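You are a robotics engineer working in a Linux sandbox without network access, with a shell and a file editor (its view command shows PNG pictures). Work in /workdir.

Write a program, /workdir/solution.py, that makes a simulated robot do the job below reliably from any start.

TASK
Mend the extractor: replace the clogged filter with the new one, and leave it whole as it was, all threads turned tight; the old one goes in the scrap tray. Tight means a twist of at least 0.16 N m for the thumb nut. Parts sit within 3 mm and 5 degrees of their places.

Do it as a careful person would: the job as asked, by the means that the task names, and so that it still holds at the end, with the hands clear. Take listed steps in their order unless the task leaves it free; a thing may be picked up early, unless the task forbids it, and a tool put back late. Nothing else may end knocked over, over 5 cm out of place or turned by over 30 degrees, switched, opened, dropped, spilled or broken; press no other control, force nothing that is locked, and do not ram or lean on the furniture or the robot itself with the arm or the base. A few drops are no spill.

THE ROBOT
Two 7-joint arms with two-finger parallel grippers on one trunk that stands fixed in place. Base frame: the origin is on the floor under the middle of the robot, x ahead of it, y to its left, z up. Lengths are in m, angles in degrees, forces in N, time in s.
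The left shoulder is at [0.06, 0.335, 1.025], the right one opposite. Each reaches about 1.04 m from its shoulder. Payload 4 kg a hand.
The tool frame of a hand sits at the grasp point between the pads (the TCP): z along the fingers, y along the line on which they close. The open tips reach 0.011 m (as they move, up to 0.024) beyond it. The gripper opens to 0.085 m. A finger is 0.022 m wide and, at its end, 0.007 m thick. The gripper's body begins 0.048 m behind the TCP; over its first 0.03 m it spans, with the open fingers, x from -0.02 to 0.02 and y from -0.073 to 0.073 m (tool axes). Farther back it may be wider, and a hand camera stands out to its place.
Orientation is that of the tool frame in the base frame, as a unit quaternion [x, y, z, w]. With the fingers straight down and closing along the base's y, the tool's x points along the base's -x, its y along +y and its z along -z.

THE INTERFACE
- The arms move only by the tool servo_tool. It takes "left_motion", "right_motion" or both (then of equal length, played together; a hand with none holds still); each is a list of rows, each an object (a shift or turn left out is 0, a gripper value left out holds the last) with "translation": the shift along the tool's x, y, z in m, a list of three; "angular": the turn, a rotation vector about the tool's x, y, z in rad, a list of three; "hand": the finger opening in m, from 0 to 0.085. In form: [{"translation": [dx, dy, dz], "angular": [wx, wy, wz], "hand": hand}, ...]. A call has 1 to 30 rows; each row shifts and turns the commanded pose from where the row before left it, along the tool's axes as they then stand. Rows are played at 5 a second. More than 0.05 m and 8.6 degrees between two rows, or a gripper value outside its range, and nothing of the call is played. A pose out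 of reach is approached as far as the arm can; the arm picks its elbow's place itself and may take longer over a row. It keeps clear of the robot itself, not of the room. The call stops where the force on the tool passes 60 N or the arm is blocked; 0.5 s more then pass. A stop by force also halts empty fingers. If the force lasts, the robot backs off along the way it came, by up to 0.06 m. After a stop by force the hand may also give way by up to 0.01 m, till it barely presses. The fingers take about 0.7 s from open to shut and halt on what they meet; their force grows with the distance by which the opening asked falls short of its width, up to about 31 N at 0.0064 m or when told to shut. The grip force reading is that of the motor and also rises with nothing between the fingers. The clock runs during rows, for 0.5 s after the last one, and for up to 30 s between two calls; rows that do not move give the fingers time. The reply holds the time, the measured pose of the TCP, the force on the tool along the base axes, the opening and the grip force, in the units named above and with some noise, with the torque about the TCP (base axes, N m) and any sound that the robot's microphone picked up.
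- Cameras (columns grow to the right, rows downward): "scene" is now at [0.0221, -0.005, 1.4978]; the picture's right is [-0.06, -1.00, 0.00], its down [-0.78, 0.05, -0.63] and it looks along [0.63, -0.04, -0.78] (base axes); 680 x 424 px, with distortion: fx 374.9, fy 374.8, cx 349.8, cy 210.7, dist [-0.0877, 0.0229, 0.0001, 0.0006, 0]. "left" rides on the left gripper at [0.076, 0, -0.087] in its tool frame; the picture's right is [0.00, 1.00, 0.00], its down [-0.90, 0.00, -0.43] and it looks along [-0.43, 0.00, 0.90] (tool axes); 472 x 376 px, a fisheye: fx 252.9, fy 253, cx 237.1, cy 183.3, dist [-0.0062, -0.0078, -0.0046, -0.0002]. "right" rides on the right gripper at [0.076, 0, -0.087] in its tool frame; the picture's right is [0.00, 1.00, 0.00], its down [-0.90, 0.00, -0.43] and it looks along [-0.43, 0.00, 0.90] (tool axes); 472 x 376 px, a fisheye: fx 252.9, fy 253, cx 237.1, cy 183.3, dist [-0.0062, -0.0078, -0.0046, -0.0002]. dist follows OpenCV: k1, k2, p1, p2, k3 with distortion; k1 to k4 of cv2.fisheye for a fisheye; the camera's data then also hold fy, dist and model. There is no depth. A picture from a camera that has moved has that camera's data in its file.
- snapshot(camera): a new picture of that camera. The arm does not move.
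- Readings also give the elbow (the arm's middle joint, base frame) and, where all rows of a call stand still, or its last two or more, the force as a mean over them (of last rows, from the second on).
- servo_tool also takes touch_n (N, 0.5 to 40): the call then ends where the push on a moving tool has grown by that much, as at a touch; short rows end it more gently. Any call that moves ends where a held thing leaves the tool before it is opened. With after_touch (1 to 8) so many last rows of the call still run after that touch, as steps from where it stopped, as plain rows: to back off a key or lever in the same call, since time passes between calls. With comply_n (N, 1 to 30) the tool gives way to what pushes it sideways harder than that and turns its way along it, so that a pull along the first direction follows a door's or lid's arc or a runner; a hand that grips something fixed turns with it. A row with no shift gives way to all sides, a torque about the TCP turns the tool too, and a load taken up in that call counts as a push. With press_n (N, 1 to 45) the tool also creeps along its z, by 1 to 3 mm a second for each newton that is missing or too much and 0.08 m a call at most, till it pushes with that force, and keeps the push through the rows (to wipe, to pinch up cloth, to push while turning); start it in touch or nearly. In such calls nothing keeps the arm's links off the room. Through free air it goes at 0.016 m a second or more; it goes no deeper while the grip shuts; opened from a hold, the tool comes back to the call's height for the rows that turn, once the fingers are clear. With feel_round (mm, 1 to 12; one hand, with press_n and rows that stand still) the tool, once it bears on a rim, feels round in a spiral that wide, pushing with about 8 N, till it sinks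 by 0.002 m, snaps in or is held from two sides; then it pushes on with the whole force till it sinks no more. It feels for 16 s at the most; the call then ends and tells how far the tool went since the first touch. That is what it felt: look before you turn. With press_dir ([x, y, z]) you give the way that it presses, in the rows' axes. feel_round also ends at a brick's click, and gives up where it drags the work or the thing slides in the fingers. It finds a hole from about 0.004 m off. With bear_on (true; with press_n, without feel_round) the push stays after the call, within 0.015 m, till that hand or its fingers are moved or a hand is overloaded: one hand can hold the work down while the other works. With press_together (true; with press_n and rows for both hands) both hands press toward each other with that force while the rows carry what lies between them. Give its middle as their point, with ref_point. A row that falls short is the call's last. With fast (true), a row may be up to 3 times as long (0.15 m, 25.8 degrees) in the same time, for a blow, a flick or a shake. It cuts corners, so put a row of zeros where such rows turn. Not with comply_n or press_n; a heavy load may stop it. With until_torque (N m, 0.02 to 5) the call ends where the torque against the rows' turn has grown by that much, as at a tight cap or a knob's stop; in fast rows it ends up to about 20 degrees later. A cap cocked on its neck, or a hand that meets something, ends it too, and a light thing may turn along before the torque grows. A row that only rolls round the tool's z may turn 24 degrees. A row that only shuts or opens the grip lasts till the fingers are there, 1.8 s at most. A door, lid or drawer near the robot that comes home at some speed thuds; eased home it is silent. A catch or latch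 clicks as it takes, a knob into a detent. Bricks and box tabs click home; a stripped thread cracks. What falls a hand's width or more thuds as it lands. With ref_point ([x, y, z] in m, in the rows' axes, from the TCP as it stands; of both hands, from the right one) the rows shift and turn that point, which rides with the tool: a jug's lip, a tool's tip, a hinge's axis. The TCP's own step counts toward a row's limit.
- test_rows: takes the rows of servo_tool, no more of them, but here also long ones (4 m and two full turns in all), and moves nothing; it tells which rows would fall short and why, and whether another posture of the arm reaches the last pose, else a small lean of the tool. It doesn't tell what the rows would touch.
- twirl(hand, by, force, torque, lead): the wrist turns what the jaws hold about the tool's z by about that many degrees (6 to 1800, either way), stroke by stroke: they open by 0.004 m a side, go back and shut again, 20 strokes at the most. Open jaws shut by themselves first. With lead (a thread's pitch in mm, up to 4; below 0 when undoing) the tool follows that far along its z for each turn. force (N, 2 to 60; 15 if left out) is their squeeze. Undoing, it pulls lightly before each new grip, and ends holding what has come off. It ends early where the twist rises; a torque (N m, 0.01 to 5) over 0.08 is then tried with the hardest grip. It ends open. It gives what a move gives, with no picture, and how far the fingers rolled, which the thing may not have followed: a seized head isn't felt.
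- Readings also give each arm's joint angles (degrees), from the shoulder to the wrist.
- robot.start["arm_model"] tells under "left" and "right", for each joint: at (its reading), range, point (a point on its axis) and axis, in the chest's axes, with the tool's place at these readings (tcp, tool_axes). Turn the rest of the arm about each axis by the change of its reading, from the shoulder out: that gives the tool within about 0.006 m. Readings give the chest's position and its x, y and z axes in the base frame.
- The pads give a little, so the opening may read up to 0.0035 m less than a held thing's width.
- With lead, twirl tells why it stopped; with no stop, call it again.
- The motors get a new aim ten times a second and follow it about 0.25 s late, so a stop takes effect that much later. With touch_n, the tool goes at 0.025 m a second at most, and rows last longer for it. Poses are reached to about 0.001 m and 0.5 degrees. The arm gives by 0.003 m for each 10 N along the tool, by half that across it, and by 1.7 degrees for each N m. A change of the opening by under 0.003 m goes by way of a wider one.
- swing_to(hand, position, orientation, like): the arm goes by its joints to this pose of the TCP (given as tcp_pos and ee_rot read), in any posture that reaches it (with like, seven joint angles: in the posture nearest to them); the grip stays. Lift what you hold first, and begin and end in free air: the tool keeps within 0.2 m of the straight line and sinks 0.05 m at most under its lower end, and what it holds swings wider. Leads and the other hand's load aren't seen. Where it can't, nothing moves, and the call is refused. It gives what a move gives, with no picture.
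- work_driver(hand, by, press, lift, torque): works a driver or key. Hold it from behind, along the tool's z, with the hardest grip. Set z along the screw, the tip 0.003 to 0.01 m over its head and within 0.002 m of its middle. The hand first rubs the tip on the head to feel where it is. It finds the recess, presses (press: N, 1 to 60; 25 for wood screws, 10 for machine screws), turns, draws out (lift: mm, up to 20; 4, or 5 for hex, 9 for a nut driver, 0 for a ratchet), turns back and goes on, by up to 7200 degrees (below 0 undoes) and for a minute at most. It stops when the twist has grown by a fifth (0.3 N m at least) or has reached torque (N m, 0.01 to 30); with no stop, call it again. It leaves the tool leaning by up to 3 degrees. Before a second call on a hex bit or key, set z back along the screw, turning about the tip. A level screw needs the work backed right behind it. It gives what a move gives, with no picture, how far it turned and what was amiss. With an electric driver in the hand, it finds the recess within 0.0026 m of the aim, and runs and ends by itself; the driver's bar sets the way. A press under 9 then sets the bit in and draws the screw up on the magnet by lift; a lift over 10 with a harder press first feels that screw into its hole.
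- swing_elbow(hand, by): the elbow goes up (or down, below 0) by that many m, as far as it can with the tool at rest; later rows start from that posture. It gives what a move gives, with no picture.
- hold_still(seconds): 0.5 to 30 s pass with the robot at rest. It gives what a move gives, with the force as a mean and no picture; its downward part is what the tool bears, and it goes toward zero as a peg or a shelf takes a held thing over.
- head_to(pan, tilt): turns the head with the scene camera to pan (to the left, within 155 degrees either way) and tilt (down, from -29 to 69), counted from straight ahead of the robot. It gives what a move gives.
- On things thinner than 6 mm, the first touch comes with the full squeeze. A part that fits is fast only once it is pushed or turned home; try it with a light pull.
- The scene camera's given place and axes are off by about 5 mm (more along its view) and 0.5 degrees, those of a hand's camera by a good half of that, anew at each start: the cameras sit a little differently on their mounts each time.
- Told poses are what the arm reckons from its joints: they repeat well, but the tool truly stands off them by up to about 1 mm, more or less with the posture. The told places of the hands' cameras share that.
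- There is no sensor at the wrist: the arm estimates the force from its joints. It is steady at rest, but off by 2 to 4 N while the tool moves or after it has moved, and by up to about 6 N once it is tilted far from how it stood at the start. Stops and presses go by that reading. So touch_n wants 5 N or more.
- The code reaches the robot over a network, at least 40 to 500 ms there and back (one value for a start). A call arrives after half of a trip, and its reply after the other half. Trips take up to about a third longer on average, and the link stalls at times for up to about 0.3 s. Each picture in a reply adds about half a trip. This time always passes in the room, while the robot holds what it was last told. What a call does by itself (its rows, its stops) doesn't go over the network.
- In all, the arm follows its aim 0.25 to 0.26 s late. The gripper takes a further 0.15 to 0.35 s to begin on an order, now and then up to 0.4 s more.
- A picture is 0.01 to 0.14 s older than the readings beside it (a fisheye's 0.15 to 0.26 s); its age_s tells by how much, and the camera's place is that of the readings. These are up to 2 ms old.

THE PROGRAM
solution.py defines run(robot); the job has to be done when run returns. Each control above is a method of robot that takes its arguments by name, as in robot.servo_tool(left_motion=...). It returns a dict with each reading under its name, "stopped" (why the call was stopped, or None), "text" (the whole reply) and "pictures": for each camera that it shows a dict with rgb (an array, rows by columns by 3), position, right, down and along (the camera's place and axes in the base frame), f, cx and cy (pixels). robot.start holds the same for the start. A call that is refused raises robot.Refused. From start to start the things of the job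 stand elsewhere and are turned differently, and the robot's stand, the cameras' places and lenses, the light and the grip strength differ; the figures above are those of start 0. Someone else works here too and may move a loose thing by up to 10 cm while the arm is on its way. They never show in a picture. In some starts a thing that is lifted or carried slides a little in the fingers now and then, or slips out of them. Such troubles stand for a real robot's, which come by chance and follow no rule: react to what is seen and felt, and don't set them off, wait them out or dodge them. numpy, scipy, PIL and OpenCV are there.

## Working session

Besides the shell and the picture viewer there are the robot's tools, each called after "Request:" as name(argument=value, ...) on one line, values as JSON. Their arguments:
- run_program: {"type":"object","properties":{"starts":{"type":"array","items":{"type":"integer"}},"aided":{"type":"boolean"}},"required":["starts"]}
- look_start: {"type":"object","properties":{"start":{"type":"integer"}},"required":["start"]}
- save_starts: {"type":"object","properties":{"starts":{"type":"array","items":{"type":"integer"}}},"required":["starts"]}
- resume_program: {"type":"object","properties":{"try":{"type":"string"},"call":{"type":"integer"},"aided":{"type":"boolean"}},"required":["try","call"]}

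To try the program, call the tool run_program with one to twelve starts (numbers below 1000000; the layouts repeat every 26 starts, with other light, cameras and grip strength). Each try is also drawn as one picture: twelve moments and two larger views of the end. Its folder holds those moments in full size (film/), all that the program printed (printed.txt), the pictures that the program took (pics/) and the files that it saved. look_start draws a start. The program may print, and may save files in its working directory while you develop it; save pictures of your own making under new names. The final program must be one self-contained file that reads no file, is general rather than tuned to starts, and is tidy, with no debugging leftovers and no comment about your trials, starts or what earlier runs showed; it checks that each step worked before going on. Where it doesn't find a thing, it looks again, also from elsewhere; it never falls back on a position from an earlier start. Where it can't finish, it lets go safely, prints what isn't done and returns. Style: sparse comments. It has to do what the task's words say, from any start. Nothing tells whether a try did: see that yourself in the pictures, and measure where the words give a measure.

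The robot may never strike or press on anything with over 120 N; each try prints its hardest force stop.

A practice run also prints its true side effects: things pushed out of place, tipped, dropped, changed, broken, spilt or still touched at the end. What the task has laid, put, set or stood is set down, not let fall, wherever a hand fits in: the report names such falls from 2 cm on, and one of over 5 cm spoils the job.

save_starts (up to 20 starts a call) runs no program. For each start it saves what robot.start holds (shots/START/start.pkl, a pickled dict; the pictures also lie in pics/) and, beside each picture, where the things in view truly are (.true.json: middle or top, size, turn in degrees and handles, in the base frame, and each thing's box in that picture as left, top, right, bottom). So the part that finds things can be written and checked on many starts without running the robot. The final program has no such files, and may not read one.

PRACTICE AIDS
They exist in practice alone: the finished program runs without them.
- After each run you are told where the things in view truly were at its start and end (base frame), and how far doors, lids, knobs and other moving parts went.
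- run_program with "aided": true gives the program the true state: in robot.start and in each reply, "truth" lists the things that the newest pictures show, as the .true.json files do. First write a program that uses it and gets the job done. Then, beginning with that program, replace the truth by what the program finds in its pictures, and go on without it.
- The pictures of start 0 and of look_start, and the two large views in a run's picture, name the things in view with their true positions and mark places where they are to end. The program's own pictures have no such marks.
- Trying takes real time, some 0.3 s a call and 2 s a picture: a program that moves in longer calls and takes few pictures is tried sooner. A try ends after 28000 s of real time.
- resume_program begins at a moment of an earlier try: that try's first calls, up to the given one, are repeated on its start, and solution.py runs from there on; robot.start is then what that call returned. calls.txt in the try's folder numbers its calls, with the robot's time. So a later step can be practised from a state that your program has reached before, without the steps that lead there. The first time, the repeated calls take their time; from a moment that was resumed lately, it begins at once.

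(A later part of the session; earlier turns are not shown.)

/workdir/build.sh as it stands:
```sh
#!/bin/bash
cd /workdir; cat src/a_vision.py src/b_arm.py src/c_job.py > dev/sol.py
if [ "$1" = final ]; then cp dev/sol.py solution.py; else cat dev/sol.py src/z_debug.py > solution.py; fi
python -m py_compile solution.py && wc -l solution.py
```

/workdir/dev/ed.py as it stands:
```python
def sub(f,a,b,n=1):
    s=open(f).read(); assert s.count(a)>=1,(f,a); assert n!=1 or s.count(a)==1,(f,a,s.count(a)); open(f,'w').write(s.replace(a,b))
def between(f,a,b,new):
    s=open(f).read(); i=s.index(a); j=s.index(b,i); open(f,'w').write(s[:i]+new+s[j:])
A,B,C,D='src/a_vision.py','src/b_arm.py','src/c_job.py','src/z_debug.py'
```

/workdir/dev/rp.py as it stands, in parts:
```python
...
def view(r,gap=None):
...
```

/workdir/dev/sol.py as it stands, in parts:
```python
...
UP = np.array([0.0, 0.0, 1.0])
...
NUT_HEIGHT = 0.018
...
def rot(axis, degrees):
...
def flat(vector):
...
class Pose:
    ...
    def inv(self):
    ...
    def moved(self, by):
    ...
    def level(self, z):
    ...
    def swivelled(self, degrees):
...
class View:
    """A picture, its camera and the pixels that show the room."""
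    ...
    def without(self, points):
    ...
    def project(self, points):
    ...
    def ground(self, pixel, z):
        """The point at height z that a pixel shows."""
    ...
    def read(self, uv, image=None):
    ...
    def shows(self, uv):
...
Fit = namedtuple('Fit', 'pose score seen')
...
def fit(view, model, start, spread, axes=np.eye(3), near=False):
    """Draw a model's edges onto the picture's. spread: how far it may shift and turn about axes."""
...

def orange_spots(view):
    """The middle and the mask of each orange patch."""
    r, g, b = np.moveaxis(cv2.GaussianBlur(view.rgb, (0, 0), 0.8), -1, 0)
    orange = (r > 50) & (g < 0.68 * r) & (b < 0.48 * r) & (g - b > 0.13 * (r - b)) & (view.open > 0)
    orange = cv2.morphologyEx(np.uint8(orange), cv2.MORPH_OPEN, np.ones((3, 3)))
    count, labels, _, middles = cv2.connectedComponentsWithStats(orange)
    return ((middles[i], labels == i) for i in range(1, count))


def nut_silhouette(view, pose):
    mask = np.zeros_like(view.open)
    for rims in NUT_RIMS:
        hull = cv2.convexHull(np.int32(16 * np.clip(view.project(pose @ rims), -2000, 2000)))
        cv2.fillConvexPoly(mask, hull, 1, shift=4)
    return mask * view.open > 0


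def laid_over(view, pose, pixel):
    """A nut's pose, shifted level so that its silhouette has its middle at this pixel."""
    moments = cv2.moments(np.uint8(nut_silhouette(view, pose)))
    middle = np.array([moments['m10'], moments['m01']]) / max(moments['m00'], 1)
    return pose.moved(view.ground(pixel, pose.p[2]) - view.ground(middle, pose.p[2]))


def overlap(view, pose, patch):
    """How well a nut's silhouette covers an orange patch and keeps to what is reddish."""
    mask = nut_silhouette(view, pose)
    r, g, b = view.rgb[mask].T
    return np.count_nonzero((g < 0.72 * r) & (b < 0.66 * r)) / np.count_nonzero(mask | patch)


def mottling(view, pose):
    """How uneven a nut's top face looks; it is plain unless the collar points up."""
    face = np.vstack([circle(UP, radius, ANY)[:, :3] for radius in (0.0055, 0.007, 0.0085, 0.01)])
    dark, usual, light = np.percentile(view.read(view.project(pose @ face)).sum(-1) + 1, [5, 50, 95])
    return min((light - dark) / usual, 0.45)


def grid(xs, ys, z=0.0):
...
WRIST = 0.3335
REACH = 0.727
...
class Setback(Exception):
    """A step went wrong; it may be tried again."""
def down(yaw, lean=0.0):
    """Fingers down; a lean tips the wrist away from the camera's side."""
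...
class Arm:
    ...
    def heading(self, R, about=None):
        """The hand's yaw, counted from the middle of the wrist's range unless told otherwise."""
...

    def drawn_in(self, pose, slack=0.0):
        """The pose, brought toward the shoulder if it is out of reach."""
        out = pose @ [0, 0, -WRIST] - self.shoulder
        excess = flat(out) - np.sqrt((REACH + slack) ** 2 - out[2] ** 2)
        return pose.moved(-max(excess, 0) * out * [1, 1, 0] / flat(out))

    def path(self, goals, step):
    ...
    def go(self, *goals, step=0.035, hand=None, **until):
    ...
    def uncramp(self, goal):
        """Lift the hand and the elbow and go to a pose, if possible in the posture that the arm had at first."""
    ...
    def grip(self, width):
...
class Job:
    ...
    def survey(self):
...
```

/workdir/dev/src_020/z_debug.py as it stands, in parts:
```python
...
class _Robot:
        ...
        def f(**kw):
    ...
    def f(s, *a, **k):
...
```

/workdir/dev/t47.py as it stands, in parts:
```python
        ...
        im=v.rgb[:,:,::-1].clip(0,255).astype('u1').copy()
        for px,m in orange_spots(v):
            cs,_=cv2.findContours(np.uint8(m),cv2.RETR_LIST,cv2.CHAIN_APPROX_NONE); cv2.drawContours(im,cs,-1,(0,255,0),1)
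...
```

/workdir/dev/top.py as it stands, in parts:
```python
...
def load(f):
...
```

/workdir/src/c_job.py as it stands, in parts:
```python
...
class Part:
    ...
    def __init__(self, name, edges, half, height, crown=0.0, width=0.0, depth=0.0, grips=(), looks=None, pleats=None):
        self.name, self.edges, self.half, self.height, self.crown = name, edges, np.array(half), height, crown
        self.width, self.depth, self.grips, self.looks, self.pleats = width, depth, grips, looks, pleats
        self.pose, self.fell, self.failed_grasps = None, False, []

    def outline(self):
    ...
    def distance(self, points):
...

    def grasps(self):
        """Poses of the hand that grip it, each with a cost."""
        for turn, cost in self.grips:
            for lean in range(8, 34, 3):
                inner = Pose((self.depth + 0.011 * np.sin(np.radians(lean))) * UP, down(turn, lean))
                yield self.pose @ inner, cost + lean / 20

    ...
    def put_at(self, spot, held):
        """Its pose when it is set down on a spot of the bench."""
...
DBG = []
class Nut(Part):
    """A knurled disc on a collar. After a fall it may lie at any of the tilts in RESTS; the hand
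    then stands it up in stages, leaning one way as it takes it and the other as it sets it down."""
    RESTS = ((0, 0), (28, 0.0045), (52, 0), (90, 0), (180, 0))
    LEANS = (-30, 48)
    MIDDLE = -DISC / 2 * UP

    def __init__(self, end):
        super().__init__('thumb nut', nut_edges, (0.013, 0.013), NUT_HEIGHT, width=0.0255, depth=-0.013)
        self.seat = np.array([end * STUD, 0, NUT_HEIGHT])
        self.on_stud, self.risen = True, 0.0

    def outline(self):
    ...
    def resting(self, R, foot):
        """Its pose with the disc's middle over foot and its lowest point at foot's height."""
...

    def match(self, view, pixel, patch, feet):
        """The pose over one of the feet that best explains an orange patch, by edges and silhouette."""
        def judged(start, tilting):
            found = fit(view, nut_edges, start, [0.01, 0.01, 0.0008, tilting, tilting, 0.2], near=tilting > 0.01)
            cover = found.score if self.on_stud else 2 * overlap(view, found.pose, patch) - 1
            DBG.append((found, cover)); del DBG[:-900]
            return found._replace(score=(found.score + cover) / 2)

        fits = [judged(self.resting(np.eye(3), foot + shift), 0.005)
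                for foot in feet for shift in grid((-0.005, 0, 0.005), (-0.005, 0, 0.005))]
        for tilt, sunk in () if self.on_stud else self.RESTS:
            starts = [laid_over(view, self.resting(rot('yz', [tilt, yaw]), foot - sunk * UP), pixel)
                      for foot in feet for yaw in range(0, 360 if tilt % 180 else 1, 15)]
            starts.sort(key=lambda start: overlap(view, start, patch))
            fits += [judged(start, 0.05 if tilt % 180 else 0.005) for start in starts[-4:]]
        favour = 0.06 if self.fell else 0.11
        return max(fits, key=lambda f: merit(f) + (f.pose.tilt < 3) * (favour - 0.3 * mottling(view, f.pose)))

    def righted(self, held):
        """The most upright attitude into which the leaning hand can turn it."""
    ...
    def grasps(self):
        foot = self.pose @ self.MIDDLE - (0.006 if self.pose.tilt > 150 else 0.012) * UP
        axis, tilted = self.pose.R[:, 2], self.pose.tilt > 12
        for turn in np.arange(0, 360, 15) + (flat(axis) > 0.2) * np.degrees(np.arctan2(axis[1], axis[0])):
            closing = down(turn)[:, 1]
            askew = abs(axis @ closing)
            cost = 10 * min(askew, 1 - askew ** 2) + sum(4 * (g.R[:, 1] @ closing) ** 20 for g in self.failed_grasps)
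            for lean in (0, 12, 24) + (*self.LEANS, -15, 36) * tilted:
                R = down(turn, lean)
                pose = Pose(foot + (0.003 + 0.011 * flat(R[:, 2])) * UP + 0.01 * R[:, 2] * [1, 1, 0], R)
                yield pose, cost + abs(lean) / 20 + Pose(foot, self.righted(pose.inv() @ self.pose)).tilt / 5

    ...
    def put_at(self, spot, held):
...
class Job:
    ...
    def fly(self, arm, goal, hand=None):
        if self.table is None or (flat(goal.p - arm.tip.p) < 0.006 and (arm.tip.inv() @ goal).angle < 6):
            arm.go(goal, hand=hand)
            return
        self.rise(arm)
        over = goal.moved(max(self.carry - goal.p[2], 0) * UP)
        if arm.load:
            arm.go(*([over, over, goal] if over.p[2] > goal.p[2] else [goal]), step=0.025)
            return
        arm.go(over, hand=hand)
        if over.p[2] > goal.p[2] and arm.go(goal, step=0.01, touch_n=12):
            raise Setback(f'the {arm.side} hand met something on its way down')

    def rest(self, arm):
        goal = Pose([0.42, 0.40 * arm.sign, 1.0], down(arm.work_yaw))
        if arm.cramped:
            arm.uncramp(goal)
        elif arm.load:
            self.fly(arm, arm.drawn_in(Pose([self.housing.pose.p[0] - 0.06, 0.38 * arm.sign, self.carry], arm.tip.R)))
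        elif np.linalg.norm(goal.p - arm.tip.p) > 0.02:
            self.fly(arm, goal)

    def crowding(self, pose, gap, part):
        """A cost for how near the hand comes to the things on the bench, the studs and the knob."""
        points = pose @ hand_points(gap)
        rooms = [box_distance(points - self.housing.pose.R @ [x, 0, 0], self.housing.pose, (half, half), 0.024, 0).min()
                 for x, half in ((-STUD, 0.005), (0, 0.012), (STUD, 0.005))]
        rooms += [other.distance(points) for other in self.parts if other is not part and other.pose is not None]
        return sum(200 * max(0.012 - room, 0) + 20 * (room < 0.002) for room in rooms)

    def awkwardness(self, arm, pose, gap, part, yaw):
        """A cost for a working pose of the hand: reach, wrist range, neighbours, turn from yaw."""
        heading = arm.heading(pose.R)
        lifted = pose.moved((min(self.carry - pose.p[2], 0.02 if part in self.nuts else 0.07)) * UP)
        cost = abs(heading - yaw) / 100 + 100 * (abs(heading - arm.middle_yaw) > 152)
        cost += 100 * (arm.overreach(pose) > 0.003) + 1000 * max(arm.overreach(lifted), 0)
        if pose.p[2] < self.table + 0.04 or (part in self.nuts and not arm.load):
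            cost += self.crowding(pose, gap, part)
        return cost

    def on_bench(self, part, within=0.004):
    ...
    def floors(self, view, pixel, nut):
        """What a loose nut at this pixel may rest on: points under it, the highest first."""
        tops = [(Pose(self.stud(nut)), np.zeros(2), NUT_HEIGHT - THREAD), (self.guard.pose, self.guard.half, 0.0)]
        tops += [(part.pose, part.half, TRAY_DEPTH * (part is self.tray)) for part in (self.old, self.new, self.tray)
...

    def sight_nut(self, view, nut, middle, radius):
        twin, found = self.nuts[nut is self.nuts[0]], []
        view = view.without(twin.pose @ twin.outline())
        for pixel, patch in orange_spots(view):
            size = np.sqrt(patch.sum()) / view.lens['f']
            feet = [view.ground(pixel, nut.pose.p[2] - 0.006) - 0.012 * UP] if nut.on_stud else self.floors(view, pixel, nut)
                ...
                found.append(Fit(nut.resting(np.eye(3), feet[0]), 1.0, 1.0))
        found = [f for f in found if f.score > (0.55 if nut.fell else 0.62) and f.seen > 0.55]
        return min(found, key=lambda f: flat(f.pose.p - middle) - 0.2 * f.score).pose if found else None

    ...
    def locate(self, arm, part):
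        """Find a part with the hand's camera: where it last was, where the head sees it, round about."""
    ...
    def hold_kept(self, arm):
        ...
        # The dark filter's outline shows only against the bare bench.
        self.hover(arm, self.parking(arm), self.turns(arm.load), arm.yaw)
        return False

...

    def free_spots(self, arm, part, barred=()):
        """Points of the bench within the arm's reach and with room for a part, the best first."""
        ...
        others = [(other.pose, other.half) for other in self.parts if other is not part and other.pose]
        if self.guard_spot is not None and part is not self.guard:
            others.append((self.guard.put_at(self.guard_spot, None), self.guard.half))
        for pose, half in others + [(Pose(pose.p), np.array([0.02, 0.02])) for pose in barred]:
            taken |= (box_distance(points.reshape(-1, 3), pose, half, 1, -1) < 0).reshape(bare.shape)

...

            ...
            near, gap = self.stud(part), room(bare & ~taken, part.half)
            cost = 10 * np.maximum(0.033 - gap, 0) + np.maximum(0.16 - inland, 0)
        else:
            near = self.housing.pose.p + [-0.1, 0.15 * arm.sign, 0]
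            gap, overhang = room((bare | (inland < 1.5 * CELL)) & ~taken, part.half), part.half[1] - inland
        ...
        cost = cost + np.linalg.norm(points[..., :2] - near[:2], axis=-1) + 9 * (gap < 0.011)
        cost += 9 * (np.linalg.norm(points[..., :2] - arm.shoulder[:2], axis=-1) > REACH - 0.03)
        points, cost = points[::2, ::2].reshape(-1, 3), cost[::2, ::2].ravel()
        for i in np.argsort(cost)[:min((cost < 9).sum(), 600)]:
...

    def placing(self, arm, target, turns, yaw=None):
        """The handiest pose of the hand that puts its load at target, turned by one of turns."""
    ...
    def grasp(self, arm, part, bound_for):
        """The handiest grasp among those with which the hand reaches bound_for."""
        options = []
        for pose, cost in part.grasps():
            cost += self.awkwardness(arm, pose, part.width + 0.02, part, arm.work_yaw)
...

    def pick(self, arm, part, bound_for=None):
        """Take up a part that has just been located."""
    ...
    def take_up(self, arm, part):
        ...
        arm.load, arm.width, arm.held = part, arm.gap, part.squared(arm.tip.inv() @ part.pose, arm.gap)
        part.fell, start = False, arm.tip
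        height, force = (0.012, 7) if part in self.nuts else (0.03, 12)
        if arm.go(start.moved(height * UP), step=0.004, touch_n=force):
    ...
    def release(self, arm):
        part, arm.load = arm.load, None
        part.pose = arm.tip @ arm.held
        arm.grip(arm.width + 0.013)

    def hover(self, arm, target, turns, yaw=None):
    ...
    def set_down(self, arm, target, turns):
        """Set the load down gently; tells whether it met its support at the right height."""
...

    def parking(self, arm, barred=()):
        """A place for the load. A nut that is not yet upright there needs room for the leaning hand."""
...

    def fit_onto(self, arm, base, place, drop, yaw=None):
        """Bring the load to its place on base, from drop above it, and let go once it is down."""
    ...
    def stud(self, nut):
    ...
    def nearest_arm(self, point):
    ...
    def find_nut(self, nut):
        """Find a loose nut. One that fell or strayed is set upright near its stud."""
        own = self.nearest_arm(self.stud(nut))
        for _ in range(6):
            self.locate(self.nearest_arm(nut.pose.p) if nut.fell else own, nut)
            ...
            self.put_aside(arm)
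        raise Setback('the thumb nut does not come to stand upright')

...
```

View /workdir/dev/m.png

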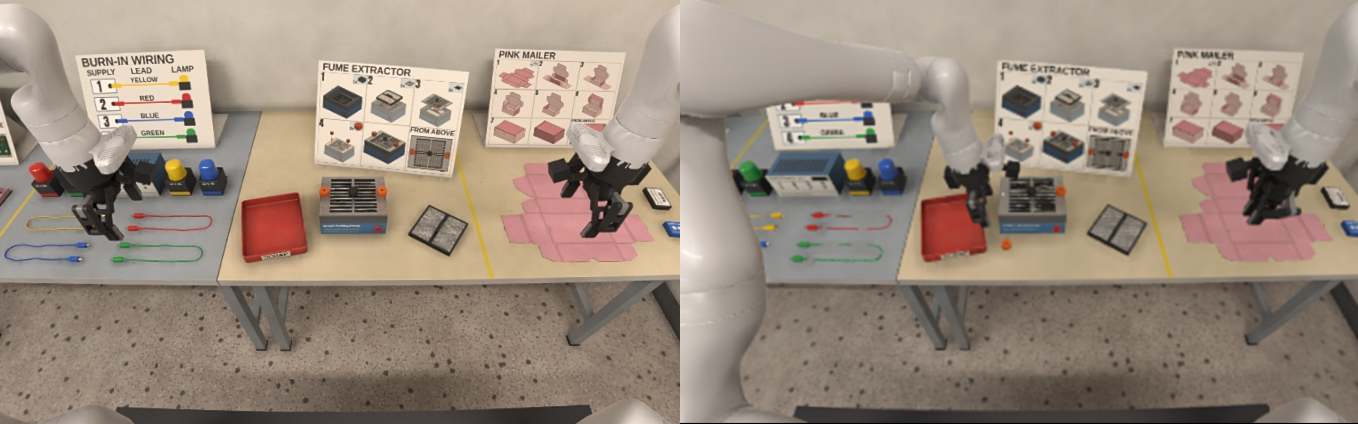

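```bash
cd /workdir && python - <<'E'
import sys; sys.path[:0]=['dev']
from ed import *
# vision: two masks
between(A,'def orange_spots(view):','def nut_silhouette(','''Patch = namedtuple('Patch', 'middle mask pale')


def orange_patches(view):
    """Orange patches, each with the mask of all that may be orange under a sheen."""
    r, g, b = np.moveaxis(cv2.GaussianBlur(view.rgb, (0, 0), 0.8), -1, 0)
    orange = (r > 50) & (g < 0.68 * r) & (b < 0.48 * r) & (g - b > 0.13 * (r - b)) & (view.open > 0)
    pale = (g < 0.72 * r) & (b < 0.66 * r) & (g - b > 0.1 * (r - b))
    orange = cv2.morphologyEx(np.uint8(orange), cv2.MORPH_OPEN, np.ones((3, 3)))
    count, labels, _, middles = cv2.connectedComponentsWithStats(orange)
    return (Patch(middles[i], labels == i, pale) for i in range(1, count))


''')
between(A,'def overlap(view','def mottling(','''def overlap(view, pose, patch):
    mask = nut_silhouette(view, pose)
    return np.count_nonzero(mask & patch.pale) / np.count_nonzero(mask | patch.mask)


''')
sub(C,"def match(self, view, pixel, patch, feet):","def match(self, view, patch, feet):")
sub(C,"foot - sunk * UP), pixel)","foot - sunk * UP), patch.middle)")
sub(C,"(90, 0), (180, 0))","(90, 0), (105, 0.001), (180, 0))")
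between(C,"        for pixel, patch in orange_spots(view):","        found = [f for f in found if f.score > (0.55",'''        for patch in orange_patches(view):
            size = np.sqrt(patch.mask.sum()) / view.lens['f']
            feet = [foot for foot in self.floors(view, patch.middle, nut) if flat(foot - middle) < radius
                    and (0.008 if view.fisheye else 0.014) < size * np.linalg.norm(foot - view.camera.p) < 0.038]
            if feet and view.fisheye:
                low = feet[0][2] < self.table + 0.04
                found.append(nut.match(view.without(self.guard.pose @ self.guard.outline()) if low else view, patch, feet))
            elif feet:
                found.append(Fit(nut.resting(np.eye(3), feet[0]), 1.0, 1.0))
''')
sub(C,'''        """What a loose nut at this pixel may rest on: points under it, the highest first."""
''','''        """What a nut at this pixel may rest on: points under it, the highest first."""
        if nut.on_stud:
            yield view.ground(pixel, nut.pose.p[2] - 0.006) - 0.012 * UP
            return
''')
# grasps for any pose
sub(C,'''    def grasps(self):
        foot = self.pose @ self.MIDDLE - (0.006 if self.pose.tilt > 150 else 0.012) * UP
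        axis, tilted = self.pose.R[:, 2], self.pose.tilt > 12''','''    def grasps(self, place):
        foot = place @ self.MIDDLE - (0.006 if place.tilt > 150 else 0.012) * UP
        axis, tilted = place.R[:, 2], place.tilt > 12''')
sub(C,"self.righted(pose.inv() @ self.pose)).tilt / 5","self.righted(pose.inv() @ place)).tilt / 5")
sub(C,'''    def grasps(self):
        """Poses of the hand that grip it, each with a cost."""''','''    def grasps(self, place):
        """Poses of the hand that grip it at this place, each with a cost."""''')
sub(C,"yield self.pose @ inner, cost","yield place @ inner, cost")
sub(C,"in part.grasps():","in part.grasps(part.pose):")
sub(C,"self.pose, self.fell, self.failed_grasps = None, False, []","self.pose, self.fell, self.failed_grasps, self.failed_places = None, False, [], []")
# crowding, awkwardness
sub(C,'''        return sum(200 * max(0.012 - room, 0) + 20 * (room < 0.002) for room in rooms)
''','''        cost = sum(200 * max(0.012 - room, 0) + 20 * (room < 0.002) for room in rooms)
        line_of_sight = pose @ np.outer(np.linspace(0.3, 0.7, 5), [0.076, 0, -0.134])
        return cost + 2 * (part in self.nuts and self.housing.distance(line_of_sight) < 0.008)
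''')
sub(C,'''        if pose.p[2] < self.table + 0.04 or (part''','''        x, y, _ = pose @ [0, 0, -WRIST]
        cost += 20 * (x > max(self.housing.pose.p[0] + 0.1, pose.p[0] + 0.08) or y * arm.sign < min(-0.2, pose.p[1] * arm.sign - 0.08))
        if pose.p[2] < self.table + 0.04 or (part''')
sub(C,'''        if arm.load:
            arm.go(*([over''','''        if arm.load and goal.tilt > 160:
            arm.go(*([over''')
sub(C,"        arm.go(over, hand=hand)\n","        arm.go(over, hand=hand, step=0.025 if arm.load else 0.035)\n")
between(C,"    def rest(self, arm):","    def crowding(",'''    def rest(self, arm):
        goal = Pose([0.42, 0.40 * arm.sign, 1.0], down(arm.work_yaw))
        if arm.load:
            R = goal.R if arm.cramped else arm.tip.R
            goal = arm.drawn_in(Pose([self.housing.pose.p[0] - 0.06, 0.38 * arm.sign, self.carry], R))
        if arm.cramped:
            arm.uncramp(Pose([*goal.p[:2], 1.0], goal.R))
        if np.linalg.norm(goal.p - arm.tip.p) > 0.02:
            self.fly(arm, goal)

''')
# spots
sub(C,'''    def free_spots(self, arm, part, barred=()):''','''    def free_spots(self, arm, part, lasting=True):''')
sub(C,"if self.guard_spot is not None and part is not self.guard:","if self.guard_spot is not None and part is not self.guard and lasting:")
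sub(C,"for pose in barred]:","for pose in part.failed_places]:")
sub(C,'''            cost = 10 * np.maximum(0.033 - gap, 0) + np.maximum(0.16 - inland, 0)
''','''            cost = 10 * np.maximum(0.033 - gap, 0) + np.maximum(0.16 - inland, 0)
            cost += 9 * ~self.nearest_arm(near).reaches(points)
''')
sub(C,"        cost += 9 * (np.linalg.norm(points[..., :2] - arm.shoulder[:2], axis=-1) > REACH - 0.03)\n","        cost += 9 * ~arm.reaches(points)\n")
sub(B,'''    def drawn_in(self''','''    def reaches(self, points, margin=0.03):
        """Which points of the bench the upright hand gets to."""
        return np.linalg.norm(points[..., :2] - self.shoulder[:2], axis=-1) < REACH - margin

    def drawn_in(self''')
between(C,"    def parking(self","    def fit_onto(",'''    def parking(self, arm):
        """A place for the load. A nut that is not yet upright there needs room for the next grasp."""
        def handy(hand, pose):
            return self.awkwardness(hand, pose, part.width + 0.02, part, hand.heading(pose.R)) < 1.5

        part = arm.load
        sample = part.put_at(np.zeros(3), arm.held)
        if sample.tilt < 25:
            for spot in self.free_spots(arm, part):
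                pose = self.placing(arm, sample.moved(spot), self.turns(part))
                if handy(arm, pose):
                    return sample.moved(spot), self.turns(part)
        else:
            own, grasps = self.nearest_arm(self.stud(part)), list(part.grasps(sample))
            least = min(cost for _, cost in grasps)
            grasps = [sample.inv() @ grasp for grasp, cost in grasps if cost < least + 1.5]
            for spot in self.free_spots(arm, part, lasting=False):
                for place in (sample.moved(spot).swivelled(turn) for turn in range(0, 360, 30)):
                    if handy(arm, place @ arm.held.inv()) and any(handy(own, place @ grasp) for grasp in grasps):
                        return place, [0]
        raise Setback(f'there is no free place for the {part.name}')

    def put_aside(self, arm):
        part = arm.load
        for _ in range(3):
            place, turns = self.parking(arm)
            part.failed_places.append(place)
            if self.set_down(arm, place, turns):
                return
        raise Setback(f'the {part.name} does not get down onto the bench')

''')
sub(C,"self.hover(arm, self.parking(arm), self.turns(arm.load), arm.yaw)","self.hover(arm, *self.parking(arm), arm.yaw)")
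sub(C,'''        part.pose = arm.tip @ arm.held
        arm.grip(arm.width + 0.013)''','''        part.pose, part.failed_places = arm.tip @ arm.held, []
        arm.grip(arm.width + 0.013)''')
sub(C,"part.pose, part.failed_places = arm.tip @ arm.held, []\n        arm.grip(arm.width","part.pose = arm.tip @ arm.held\n        arm.grip(arm.width")
sub(C,"        part.fell, start = False, arm.tip\n","        part.fell, part.failed_places, start = False, [], arm.tip\n")
between(C,"        own = self.nearest_arm(self.stud(nut))\n        for _ in range(6):","        raise Setback('the thumb nut does not come to stand",'''        def arm_for(point):
            return own if own.reaches(point, 0.02) and point[1] * own.sign > -0.2 else self.nearest_arm(point)

        own = self.nearest_arm(self.stud(nut))
        for _ in range(6):
            self.locate(arm_for(nut.pose.p), nut)
            if flat(nut.pose.p - self.stud(nut)) < 0.006 and nut.pose.tilt < 25:
                nut.on_stud, nut.fell = True, False
                return
            if self.on_bench(nut) and own.reaches(nut.pose.p, 0.02) and not nut.fell:
                return
            nut.fell, arm = True, arm_for(nut.pose.p)
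            self.pick(arm, nut)
            self.put_aside(arm)
''')
s=open('dev/t47.py').read().replace("for px,m in orange_spots(v):","for px,m,_ in orange_patches(v):"); open('dev/t47.py','w').write(s)
E
./build.sh; timeout 570 python dev/t46.py 022_start{3,9,14,20} 021_start{12,15,21} 020_start{0,21,16} 015_start{12,13,21} 014_start{6,10} | cut -c1-150
```

```text
1655 solution.py
022_start3 96  fell err [-3 -2 -1] tilt 106/90 yaw 4 0.51/0.75 alt t52 0.48/0.78
022_start3 99  fell err [-3 -1 -3] tilt 50/90 yaw -7 0.59/0.75 alt t93 0.78/0.55
022_start3 108  fell err [-2  1 -3] tilt 51/90 yaw -48 0.63/0.82 alt t106 0.50/0.82
022_start3 137  fell err [ 2 -1 -2] tilt 51/90 yaw -173 0.56/0.76 alt t52 0.55/0.76
022_start3 214 MISS  was False true [0.61, 0.291, 0.753] 90 t51 0.44/0.65/1.00
022_start3 75 checked, min score 0.63, min cover 0.56, max 1.0s
022_start9 389  fell err [ 1 -1  1] tilt 87/105 yaw -102 0.49/0.74 alt t106 0.42/0.78
022_start9 60 checked, min score 0.61, min cover 0.74, max 0.9s
022_start14 249  fell err [ 3  1 -2] tilt 27/51 yaw -117 0.64/0.92 alt t53 0.64/0.92
022_start14 304 MISS  was False true [0.657, -0.169, 0.749] 0 t107 0.46/0.55/1.00
022_start14 312 MISS  was False true [0.657, -0.169, 0.749] 0 t106 0.44/0.59/1.00
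022_start14 413  fell err [ 0 -2  1] tilt 180/0 yaw -150 0.58/0.90 alt t0 0.71/0.84
022_start14 44 checked, min score 0.68, min cover 0.71, max 0.4s
022_start20 48 checked, min score 0.79, min cover 0.81, max 1.3s
021_start12 277  fell err [-1 -2  4] tilt 106/180 yaw 86 0.58/0.76 alt t180 0.65/0.44
021_start12 280 scene fell err [-70  22  81] tilt 0/180 yaw 0  alt 
021_start12 283  fell err [-2  0  3] tilt 91/180 yaw 92 0.61/0.85 alt t180 0.70/0.72
021_start12 66 checked, min score 0.67, min cover 0.76, max 0.6s
021_start15 93  fell err [ 0 -1 -1] tilt 52/90 yaw -78 0.85/0.91 alt t89 0.81/0.90
021_start15 142 MISS  was False true [0.504, -0.072, 0.749] 180 
021_start15 216 MISS  was False true [0.566, -0.079, 0.749] 0 t89 0.37/0.07/1.00
021_start15 50 checked, min score 0.82, min cover 0.82, max 0.3s
021_start21 11 checked, min score 0.70, min cover 0.72, max 0.4s
020_start0 174  fell err [1 1 1] tilt 54/90 yaw 87 0.66/0.88 alt t90 0.63/0.87
020_start0 181  fell err [1 0 3] tilt 106/90 yaw 90 0.72/0.90 alt t51 0.49/0.82
020_start0 460 MISS  was False true [0.653, 0.07, 0.83] 28 t28 0.73/0.96/0.46
020_start0 61 checked, min score 0.62, min cover 0.65, max 1.4s
020_start21 192 MISS  was False true [0.419, 0.164, 0.753] 90 
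020_start21 242 MISS scene was False true [0.615, -0.105, 0.829] 28 
020_start21 263 MISS scene was False true [0.615, -0.105, 0.829] 28 
020_start21 284 MISS scene was False true [0.615, -0.105, 0.829] 28 
020_start21 65 checked, min score 0.75, min cover 0.75, max 0.3s
020_start16 69 checked, min score 0.81, min cover 0.82, max 0.9s
015_start12 88 checked, min score 0.74, min cover 0.74, max 0.2s
015_start13 39 checked, min score 0.77, min cover 0.77, max 0.2s
015_start21 30 checked, min score 0.83, min cover 0.83, max 0.2s
014_start6 32 checked, min score 0.74, min cover 0.62, max 1.6s
014_start10 28 checked, min score 0.80, min cover 0.80, max 1.4s
```

```bash
cd /workdir && python - <<'E'
import sys; sys.path[:0]=['dev']
from ed import *
between(C,"            if feet and view.fisheye:\n","            elif feet:",'''            if feet and view.fisheye:
                views = [view if foot[2] > self.table + 0.04 else below_guard for foot in feet]
                found.append(max((nut.match(v, patch, foot) for v, foot in zip(views, feet)), key=merit))
''')
sub(C,"        view = view.without(twin.pose @ twin.outline())\n","        view = view.without(twin.pose @ twin.outline())\n        below_guard = view.without(self.guard.pose @ self.guard.outline())\n")
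between(C,"    def match(self","        favour = ",'''    def match(self, view, patch, foot):
        """The pose near foot that best explains an orange patch, by edges and by silhouette."""
        def judged(start, tilting):
            found = fit(view, nut_edges, start, [0.01, 0.01, 0.0008, tilting, tilting, 0.2], near=tilting > 0.01)
            cover = found.score if self.on_stud else 2 * overlap(view, found.pose, patch) - 1
            DBG.append((found, cover)); del DBG[:-900]
            return found._replace(score=(found.score + cover) / 2)

        shifts = grid(*[(-0.005, 0, 0.005)] * 2)
        fits = [judged(self.resting(np.eye(3), foot + shift), 0.005) for shift in shifts]
        for tilt, sunk in () if self.on_stud else self.RESTS:
            starts = [laid_over(view, self.resting(rot('yz', [tilt, yaw]), foot - sunk * UP), patch.middle)
                      for yaw in range(0, 360 if tilt % 180 else 1, 15)]
            starts.sort(key=lambda start: overlap(view, start, patch))
            fits += [judged(start, 0.05 if tilt % 180 else 0.005) for start in starts[-4:]]
''')
sub(A,'''    middle = np.array([moments['m10'], moments['m01']]) / max(moments['m00'], 1)
''','''    middle = np.array([moments['m10'], moments['m01']]) / moments['m00'] if moments['m00'] else pixel
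''')
E
./build.sh; timeout 570 python dev/t46.py 022_start{3,9,14,20} 021_start{12,15,21} 020_start{0,21,16} 015_start{12,13,21} 014_start{6,10} | cut -c1-150 | grep -v 'scene'
```

```text
1656 solution.py
022_start3 96  fell err [-3 -2 -1] tilt 106/90 yaw 4 0.51/0.75 alt t52 0.48/0.78
022_start3 99  fell err [-3 -1 -3] tilt 50/90 yaw -7 0.59/0.75 alt t93 0.78/0.55
022_start3 108  fell err [-2  1 -3] tilt 51/90 yaw -48 0.63/0.82 alt t106 0.50/0.82
022_start3 137  fell err [ 2 -1 -2] tilt 51/90 yaw -173 0.56/0.76 alt t52 0.55/0.76
022_start3 214 MISS  was False true [0.61, 0.291, 0.753] 90 t51 0.44/0.65/1.00
022_start3 75 checked, min score 0.63, min cover 0.56, max 0.9s
022_start9 389  fell err [ 1 -1  1] tilt 87/105 yaw -102 0.49/0.74 alt t106 0.42/0.78
022_start9 60 checked, min score 0.61, min cover 0.74, max 0.8s
022_start14 249  fell err [ 3  1 -2] tilt 27/51 yaw -117 0.64/0.92 alt t53 0.64/0.92
022_start14 312  fell err [ 1 -4 -1] tilt 27/0 yaw 93 0.68/0.79 alt t0 0.87/0.77
022_start14 413  fell err [ 0 -2  1] tilt 180/0 yaw -150 0.58/0.90 alt t0 0.71/0.84
022_start14 44 checked, min score 0.68, min cover 0.74, max 0.3s
022_start20 48 checked, min score 0.79, min cover 0.81, max 1.2s
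021_start12 66 checked, min score 0.79, min cover 0.75, max 0.5s
021_start15 93  fell err [ 0 -1 -1] tilt 52/90 yaw -78 0.85/0.91 alt t89 0.81/0.90
021_start15 142 MISS  was False true [0.504, -0.072, 0.749] 180 
021_start15 216 MISS  was False true [0.566, -0.079, 0.749] 0 t89 0.37/0.07/1.00
021_start15 50 checked, min score 0.82, min cover 0.82, max 0.3s
021_start21 11 checked, min score 0.80, min cover 0.77, max 0.4s
020_start0 174  fell err [1 1 1] tilt 54/90 yaw 87 0.66/0.88 alt t90 0.63/0.87
020_start0 181  fell err [1 0 3] tilt 106/90 yaw 90 0.72/0.90 alt t51 0.49/0.82
020_start0 460 MISS  was False true [0.653, 0.07, 0.83] 28 t28 0.73/0.96/0.46
020_start0 61 checked, min score 0.62, min cover 0.65, max 1.8s
020_start21 192 MISS  was False true [0.419, 0.164, 0.753] 90 
020_start21 65 checked, min score 0.75, min cover 0.75, max 0.4s
020_start16 69 checked, min score 0.81, min cover 0.82, max 1.1s
015_start12 88 checked, min score 0.74, min cover 0.74, max 0.2s
015_start13 39 checked, min score 0.77, min cover 0.77, max 0.2s
015_start21 30 checked, min score 0.83, min cover 0.83, max 0.2s
014_start6 32 checked, min score 0.74, min cover 0.62, max 2.2s
014_start10 28 checked, min score 0.80, min cover 0.80, max 1.9s
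```

```bash
cd /workdir && python - <<'E'
import sys; sys.path[:0]=['dev']
from ed import *
between(A,"    dark, usual, light = np","def grid(",'''    uv = view.project(pose @ face)
    seen = view.read(uv)[view.shows(uv)].sum(-1) + 1
    return min(np.ptp(np.percentile(seen, [5, 95])) / np.median(seen), 0.45) if len(seen) else 0.45


''')
E
./build.sh; python dev/t46.py 022_start14 020_start16 | cut -c1-150 | grep -v 'scene'
cat > dev/t50.py <<'E'
import sys,pickle,time; sys.path[:0]=['dev']
from sol import *
from multiprocessing import Pool
cv2.setNumThreads(1)
class Fake:
    Refused=RuntimeError
def one(i):
    r=Fake(); r.start=pickle.load(open(f'shots/{i}/start.pkl','rb')); j=Job(r)
    j.overview=lambda pan=0: View(r.start['pictures']['scene'])
    try: j.survey()
    except Setback as e: return f'{i} {e}'
    j.nuts.sort(key=lambda n:-n.pose.p[1]); h=j.housing.pose.p
    j.guard_spot=next(j.free_spots(j.right,j.guard),None); out=[]; tt=0
    for nut in j.nuts:
        own=j.nearest_arm(j.stud(nut)); other=j.arms[own is j.left]; nut.on_stud=False
        for arm in (other,own):
            nut.pose=nut.resting(rot('y',180),np.r_[h[0]-0.13,h[1]+0.05*arm.sign,j.table]); s=arm.side[0]+':'
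            for k in range(5):
                g=j.grasp(arm,nut,None); arm.load,arm.width,arm.held=nut,nut.width,g.inv()@nut.pose
                t=time.time()
                try: place,turns=j.parking(arm)
                except Setback: s+=' NONE'; arm.load=None; break
                tt=max(tt,time.time()-t); pose=j.placing(arm,place,turns); nut.pose=pose@arm.held; arm.load=None
                s+=' %d,%d t%d'%(*np.round((place.p-h)[:2]*1000),place.tilt)
                if nut.pose.tilt<25: nut.pose=nut.pose.level(j.table+NUT_HEIGHT); break
                a=nut.pose.R[:,2]; nut.pose=nut.resting(rot('yz',[90 if nut.pose.tilt>70 else 52,np.degrees(np.arctan2(a[1],a[0]))]),np.r_[place.p[:2],j.table]); arm=own
            out.append(s)
    return f'{i} '+' | '.join(out)+' %.1fs'%tt
with Pool(2) as P:
    for o in P.imap(one,range(26)): print(o,flush=True)
E
timeout 550 python dev/t50.py
```

```text
1657 solution.py
022_start14 249  fell err [ 3  1 -2] tilt 27/51 yaw -117 0.64/0.92 alt t53 0.64/0.92
022_start14 413  fell err [ 0 -2  1] tilt 180/0 yaw -150 0.58/0.90 alt t0 0.71/0.84
022_start14 44 checked, min score 0.68, min cover 0.74, max 0.4s
020_start16 69 checked, min score 0.81, min cover 0.82, max 0.9s
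0 r: -154,74 t101 -115,74 t11 | l: -146,90 t101 -117,74 t12 | l: -106,-142 t101 3,-134 t11 | r: -2,-190 t101 0,-134 t41 4,-134 t4 0.6s
1 r: -154,58 t101 -117,50 t11 | l: -154,58 t101 -117,50 t11 | l: -74,-158 t102 3,-134 t11 | r: -58,-166 t101 1,-134 t26 2,-134 t16 0.7s
2 r: -130,106 t101 -115,74 t11 | l: -130,98 t101 -117,74 t12 | l: -146,-110 t101 -115,-62 t11 | r: -98,-158 t101 -117,-62 t11 0.3s
3 r: -154,50 t101 -155,82 t11 | l: -154,34 t101 -157,82 t11 | l: -146,-110 t101 21,-142 t11 | r: 38,-254 t101 19,-142 t11 0.5s
4 r: -154,66 t101 -115,66 t11 | l: -154,58 t101 -117,66 t11 | l: -154,-70 t101 21,-142 t11 | r: -82,-158 t101 19,-142 t11 0.5s
5 r: -154,74 t101 -115,74 t11 | l: -154,74 t101 -117,74 t11 | l: -90,-158 t101 3,-142 t11 | r: -10,-190 t101 5,-142 t11 0.6s
6 r: -146,106 t101 -115,74 t11 | l: -146,90 t101 -117,74 t12 | l: -114,-118 t101 5,-142 t11 | r: 38,-214 t101 1,-142 t26 2,-142 t16 0.4s
7 r: -130,106 t101 -115,74 t11 | l: -130,98 t101 -117,74 t12 | l: -154,-70 t101 -11,-142 t11 | r: -74,-158 t101 -13,-142 t11 0.3s
8 r: -146,106 t101 -117,66 t11 | l: -146,106 t101 -117,66 t12 | l: -154,-70 t101 -27,-142 t11 | r: 6,-190 t101 -27,-142 t11 0.5s
9 r: -106,154 t102 -101,122 t11 | l: -106,154 t102 -101,122 t11 | l: -122,-118 t101 53,-150 t11 | r: 54,-190 t101 53,-150 t11 0.2s
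10 r: -154,74 t101 -115,74 t11 | l: -154,74 t101 -117,74 t11 | l: -114,-118 t101 109,-254 t11 | r: -106,-142 t101 107,-254 t11 0.5s
11 r: -82,154 t102 -69,138 t11 | l: -74,154 t102 -69,138 t11 | l: -42,-190 t101 3,-134 t11 | r: -2,-190 t101 5,-134 t11 0.7s
12 l: -154,42 t101 -115,50 t11 | r: -154,66 t101 -117,50 t11 | l: -130,-110 t102 149,-150 t11 | r: -74,-158 t101 147,-150 t11 0.4s
13 r: -154,74 t101 -115,90 t11 | l: -154,74 t101 -117,90 t11 | l: -138,-110 t101 13,-134 t11 | r: 54,-222 t101 11,-134 t11 0.5s
14 r: -154,74 t101 -117,66 t11 | l: -154,50 t101 -117,66 t11 | l: -146,-110 t101 5,-326 t11 | r: -114,-110 t101 5,-326 t11 0.5s
15 r: -154,74 t101 -115,74 t11 | l: -154,66 t101 -117,74 t11 | l: -154,-70 t101 -35,-142 t11 | r: -74,-158 t101 -37,-142 t11 0.5s
16 r: -154,50 t101 -115,50 t11 | l: -154,50 t101 -115,50 t11 | r: -98,-166 t101 -117,-62 t12 | l: -154,-70 t102 -117,-62 t11 1.0s
17 the extractor, the new filter and the scrap tray are not all to be seen
18 r: -154,74 t101 -115,74 t11 | l: 94,282 t101 -117,74 t11 | l: -114,-118 t101 101,-158 t11 | r: -114,-118 t101 101,-158 t11 0.5s
19 r: -122,114 t101 -115,74 t11 | l: -122,114 t101 -115,74 t12 | l: -106,-142 t101 3,-142 t11 | r: 38,-190 t101 5,-142 t11 0.5s
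20 r: -154,66 t101 -107,66 t11 | l: -154,66 t101 -107,66 t11 | l: -114,-118 t101 21,-142 t11 | r: 78,-214 t101 17,-142 t26 18,-142 t16 0.4s
21 r: -130,106 t101 -115,74 t11 | l: -130,98 t101 -117,74 t12 | l: -114,-118 t101 53,-150 t11 | r: 102,-174 t101 49,-150 t26 52,-150 t4 0.2s
22 r: -146,106 t101 -115,74 t11 | l: -130,106 t101 -115,74 t12 | l: -114,-118 t101 5,-134 t11 | r: -42,-198 t101 3,-134 t12 0.4s
23 r: -154,58 t101 -115,74 t11 | l: -154,74 t101 -117,74 t11 | r: -98,-166 t101 -117,-62 t12 | l: -154,-70 t101 -117,-62 t11 1.1s
24 r: -154,74 t101 -115,74 t11 | l: -154,74 t101 -115,74 t11 | l: -106,-142 t101 -29,-142 t11 | r: -66,-166 t101 -29,-142 t11 0.4s
25 l: -154,66 t101 -115,74 t11 | r: -154,74 t101 -117,74 t11 | l: -154,-62 t101 -115,-70 t11 | r: -74,-158 t101 -117,-70 t11 0.5s
```

```bash
cd /workdir && python - <<'E'
import sys; sys.path[:0]=['dev']
from ed import *
sub(C,'''        x, y, _ = pose @ [0, 0, -WRIST]
        cost += 20 * (x > max(self.housing.pose.p[0] + 0.1, pose.p[0] + 0.08) or y * arm.sign < min(-0.2, pose.p[1] * arm.sign - 0.08))
''','''        # A leaning wrist keeps away from the back of the bench and from the other arm.
        wrist, (dx, dy, _) = pose @ [0, 0, -WRIST], -WRIST * pose.R[:, 2]
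        cost += 20 * (dx > 0.08 and wrist[0] > self.housing.pose.p[0] + 0.1)
        cost += 20 * (dy * arm.sign < -0.08 and wrist[1] * arm.sign < -0.2)
''')
open('build.sh','w').write('''#!/bin/bash
cd /workdir; cat src/a_vision.py src/b_arm.py src/c_job.py > dev/sol.py
grep -v DBG dev/sol.py > solution.py; [ "$1" = final ] || cat src/z_debug.py >> solution.py
python -m py_compile solution.py && wc -l solution.py
''')
E
./build.sh; awk 'length>120{print FILENAME": "FNR": "length}' src/[abc]*.py; cp -r src dev/src_023
```

```text
1657 solution.py
src/c_job.py: 681: 129
```

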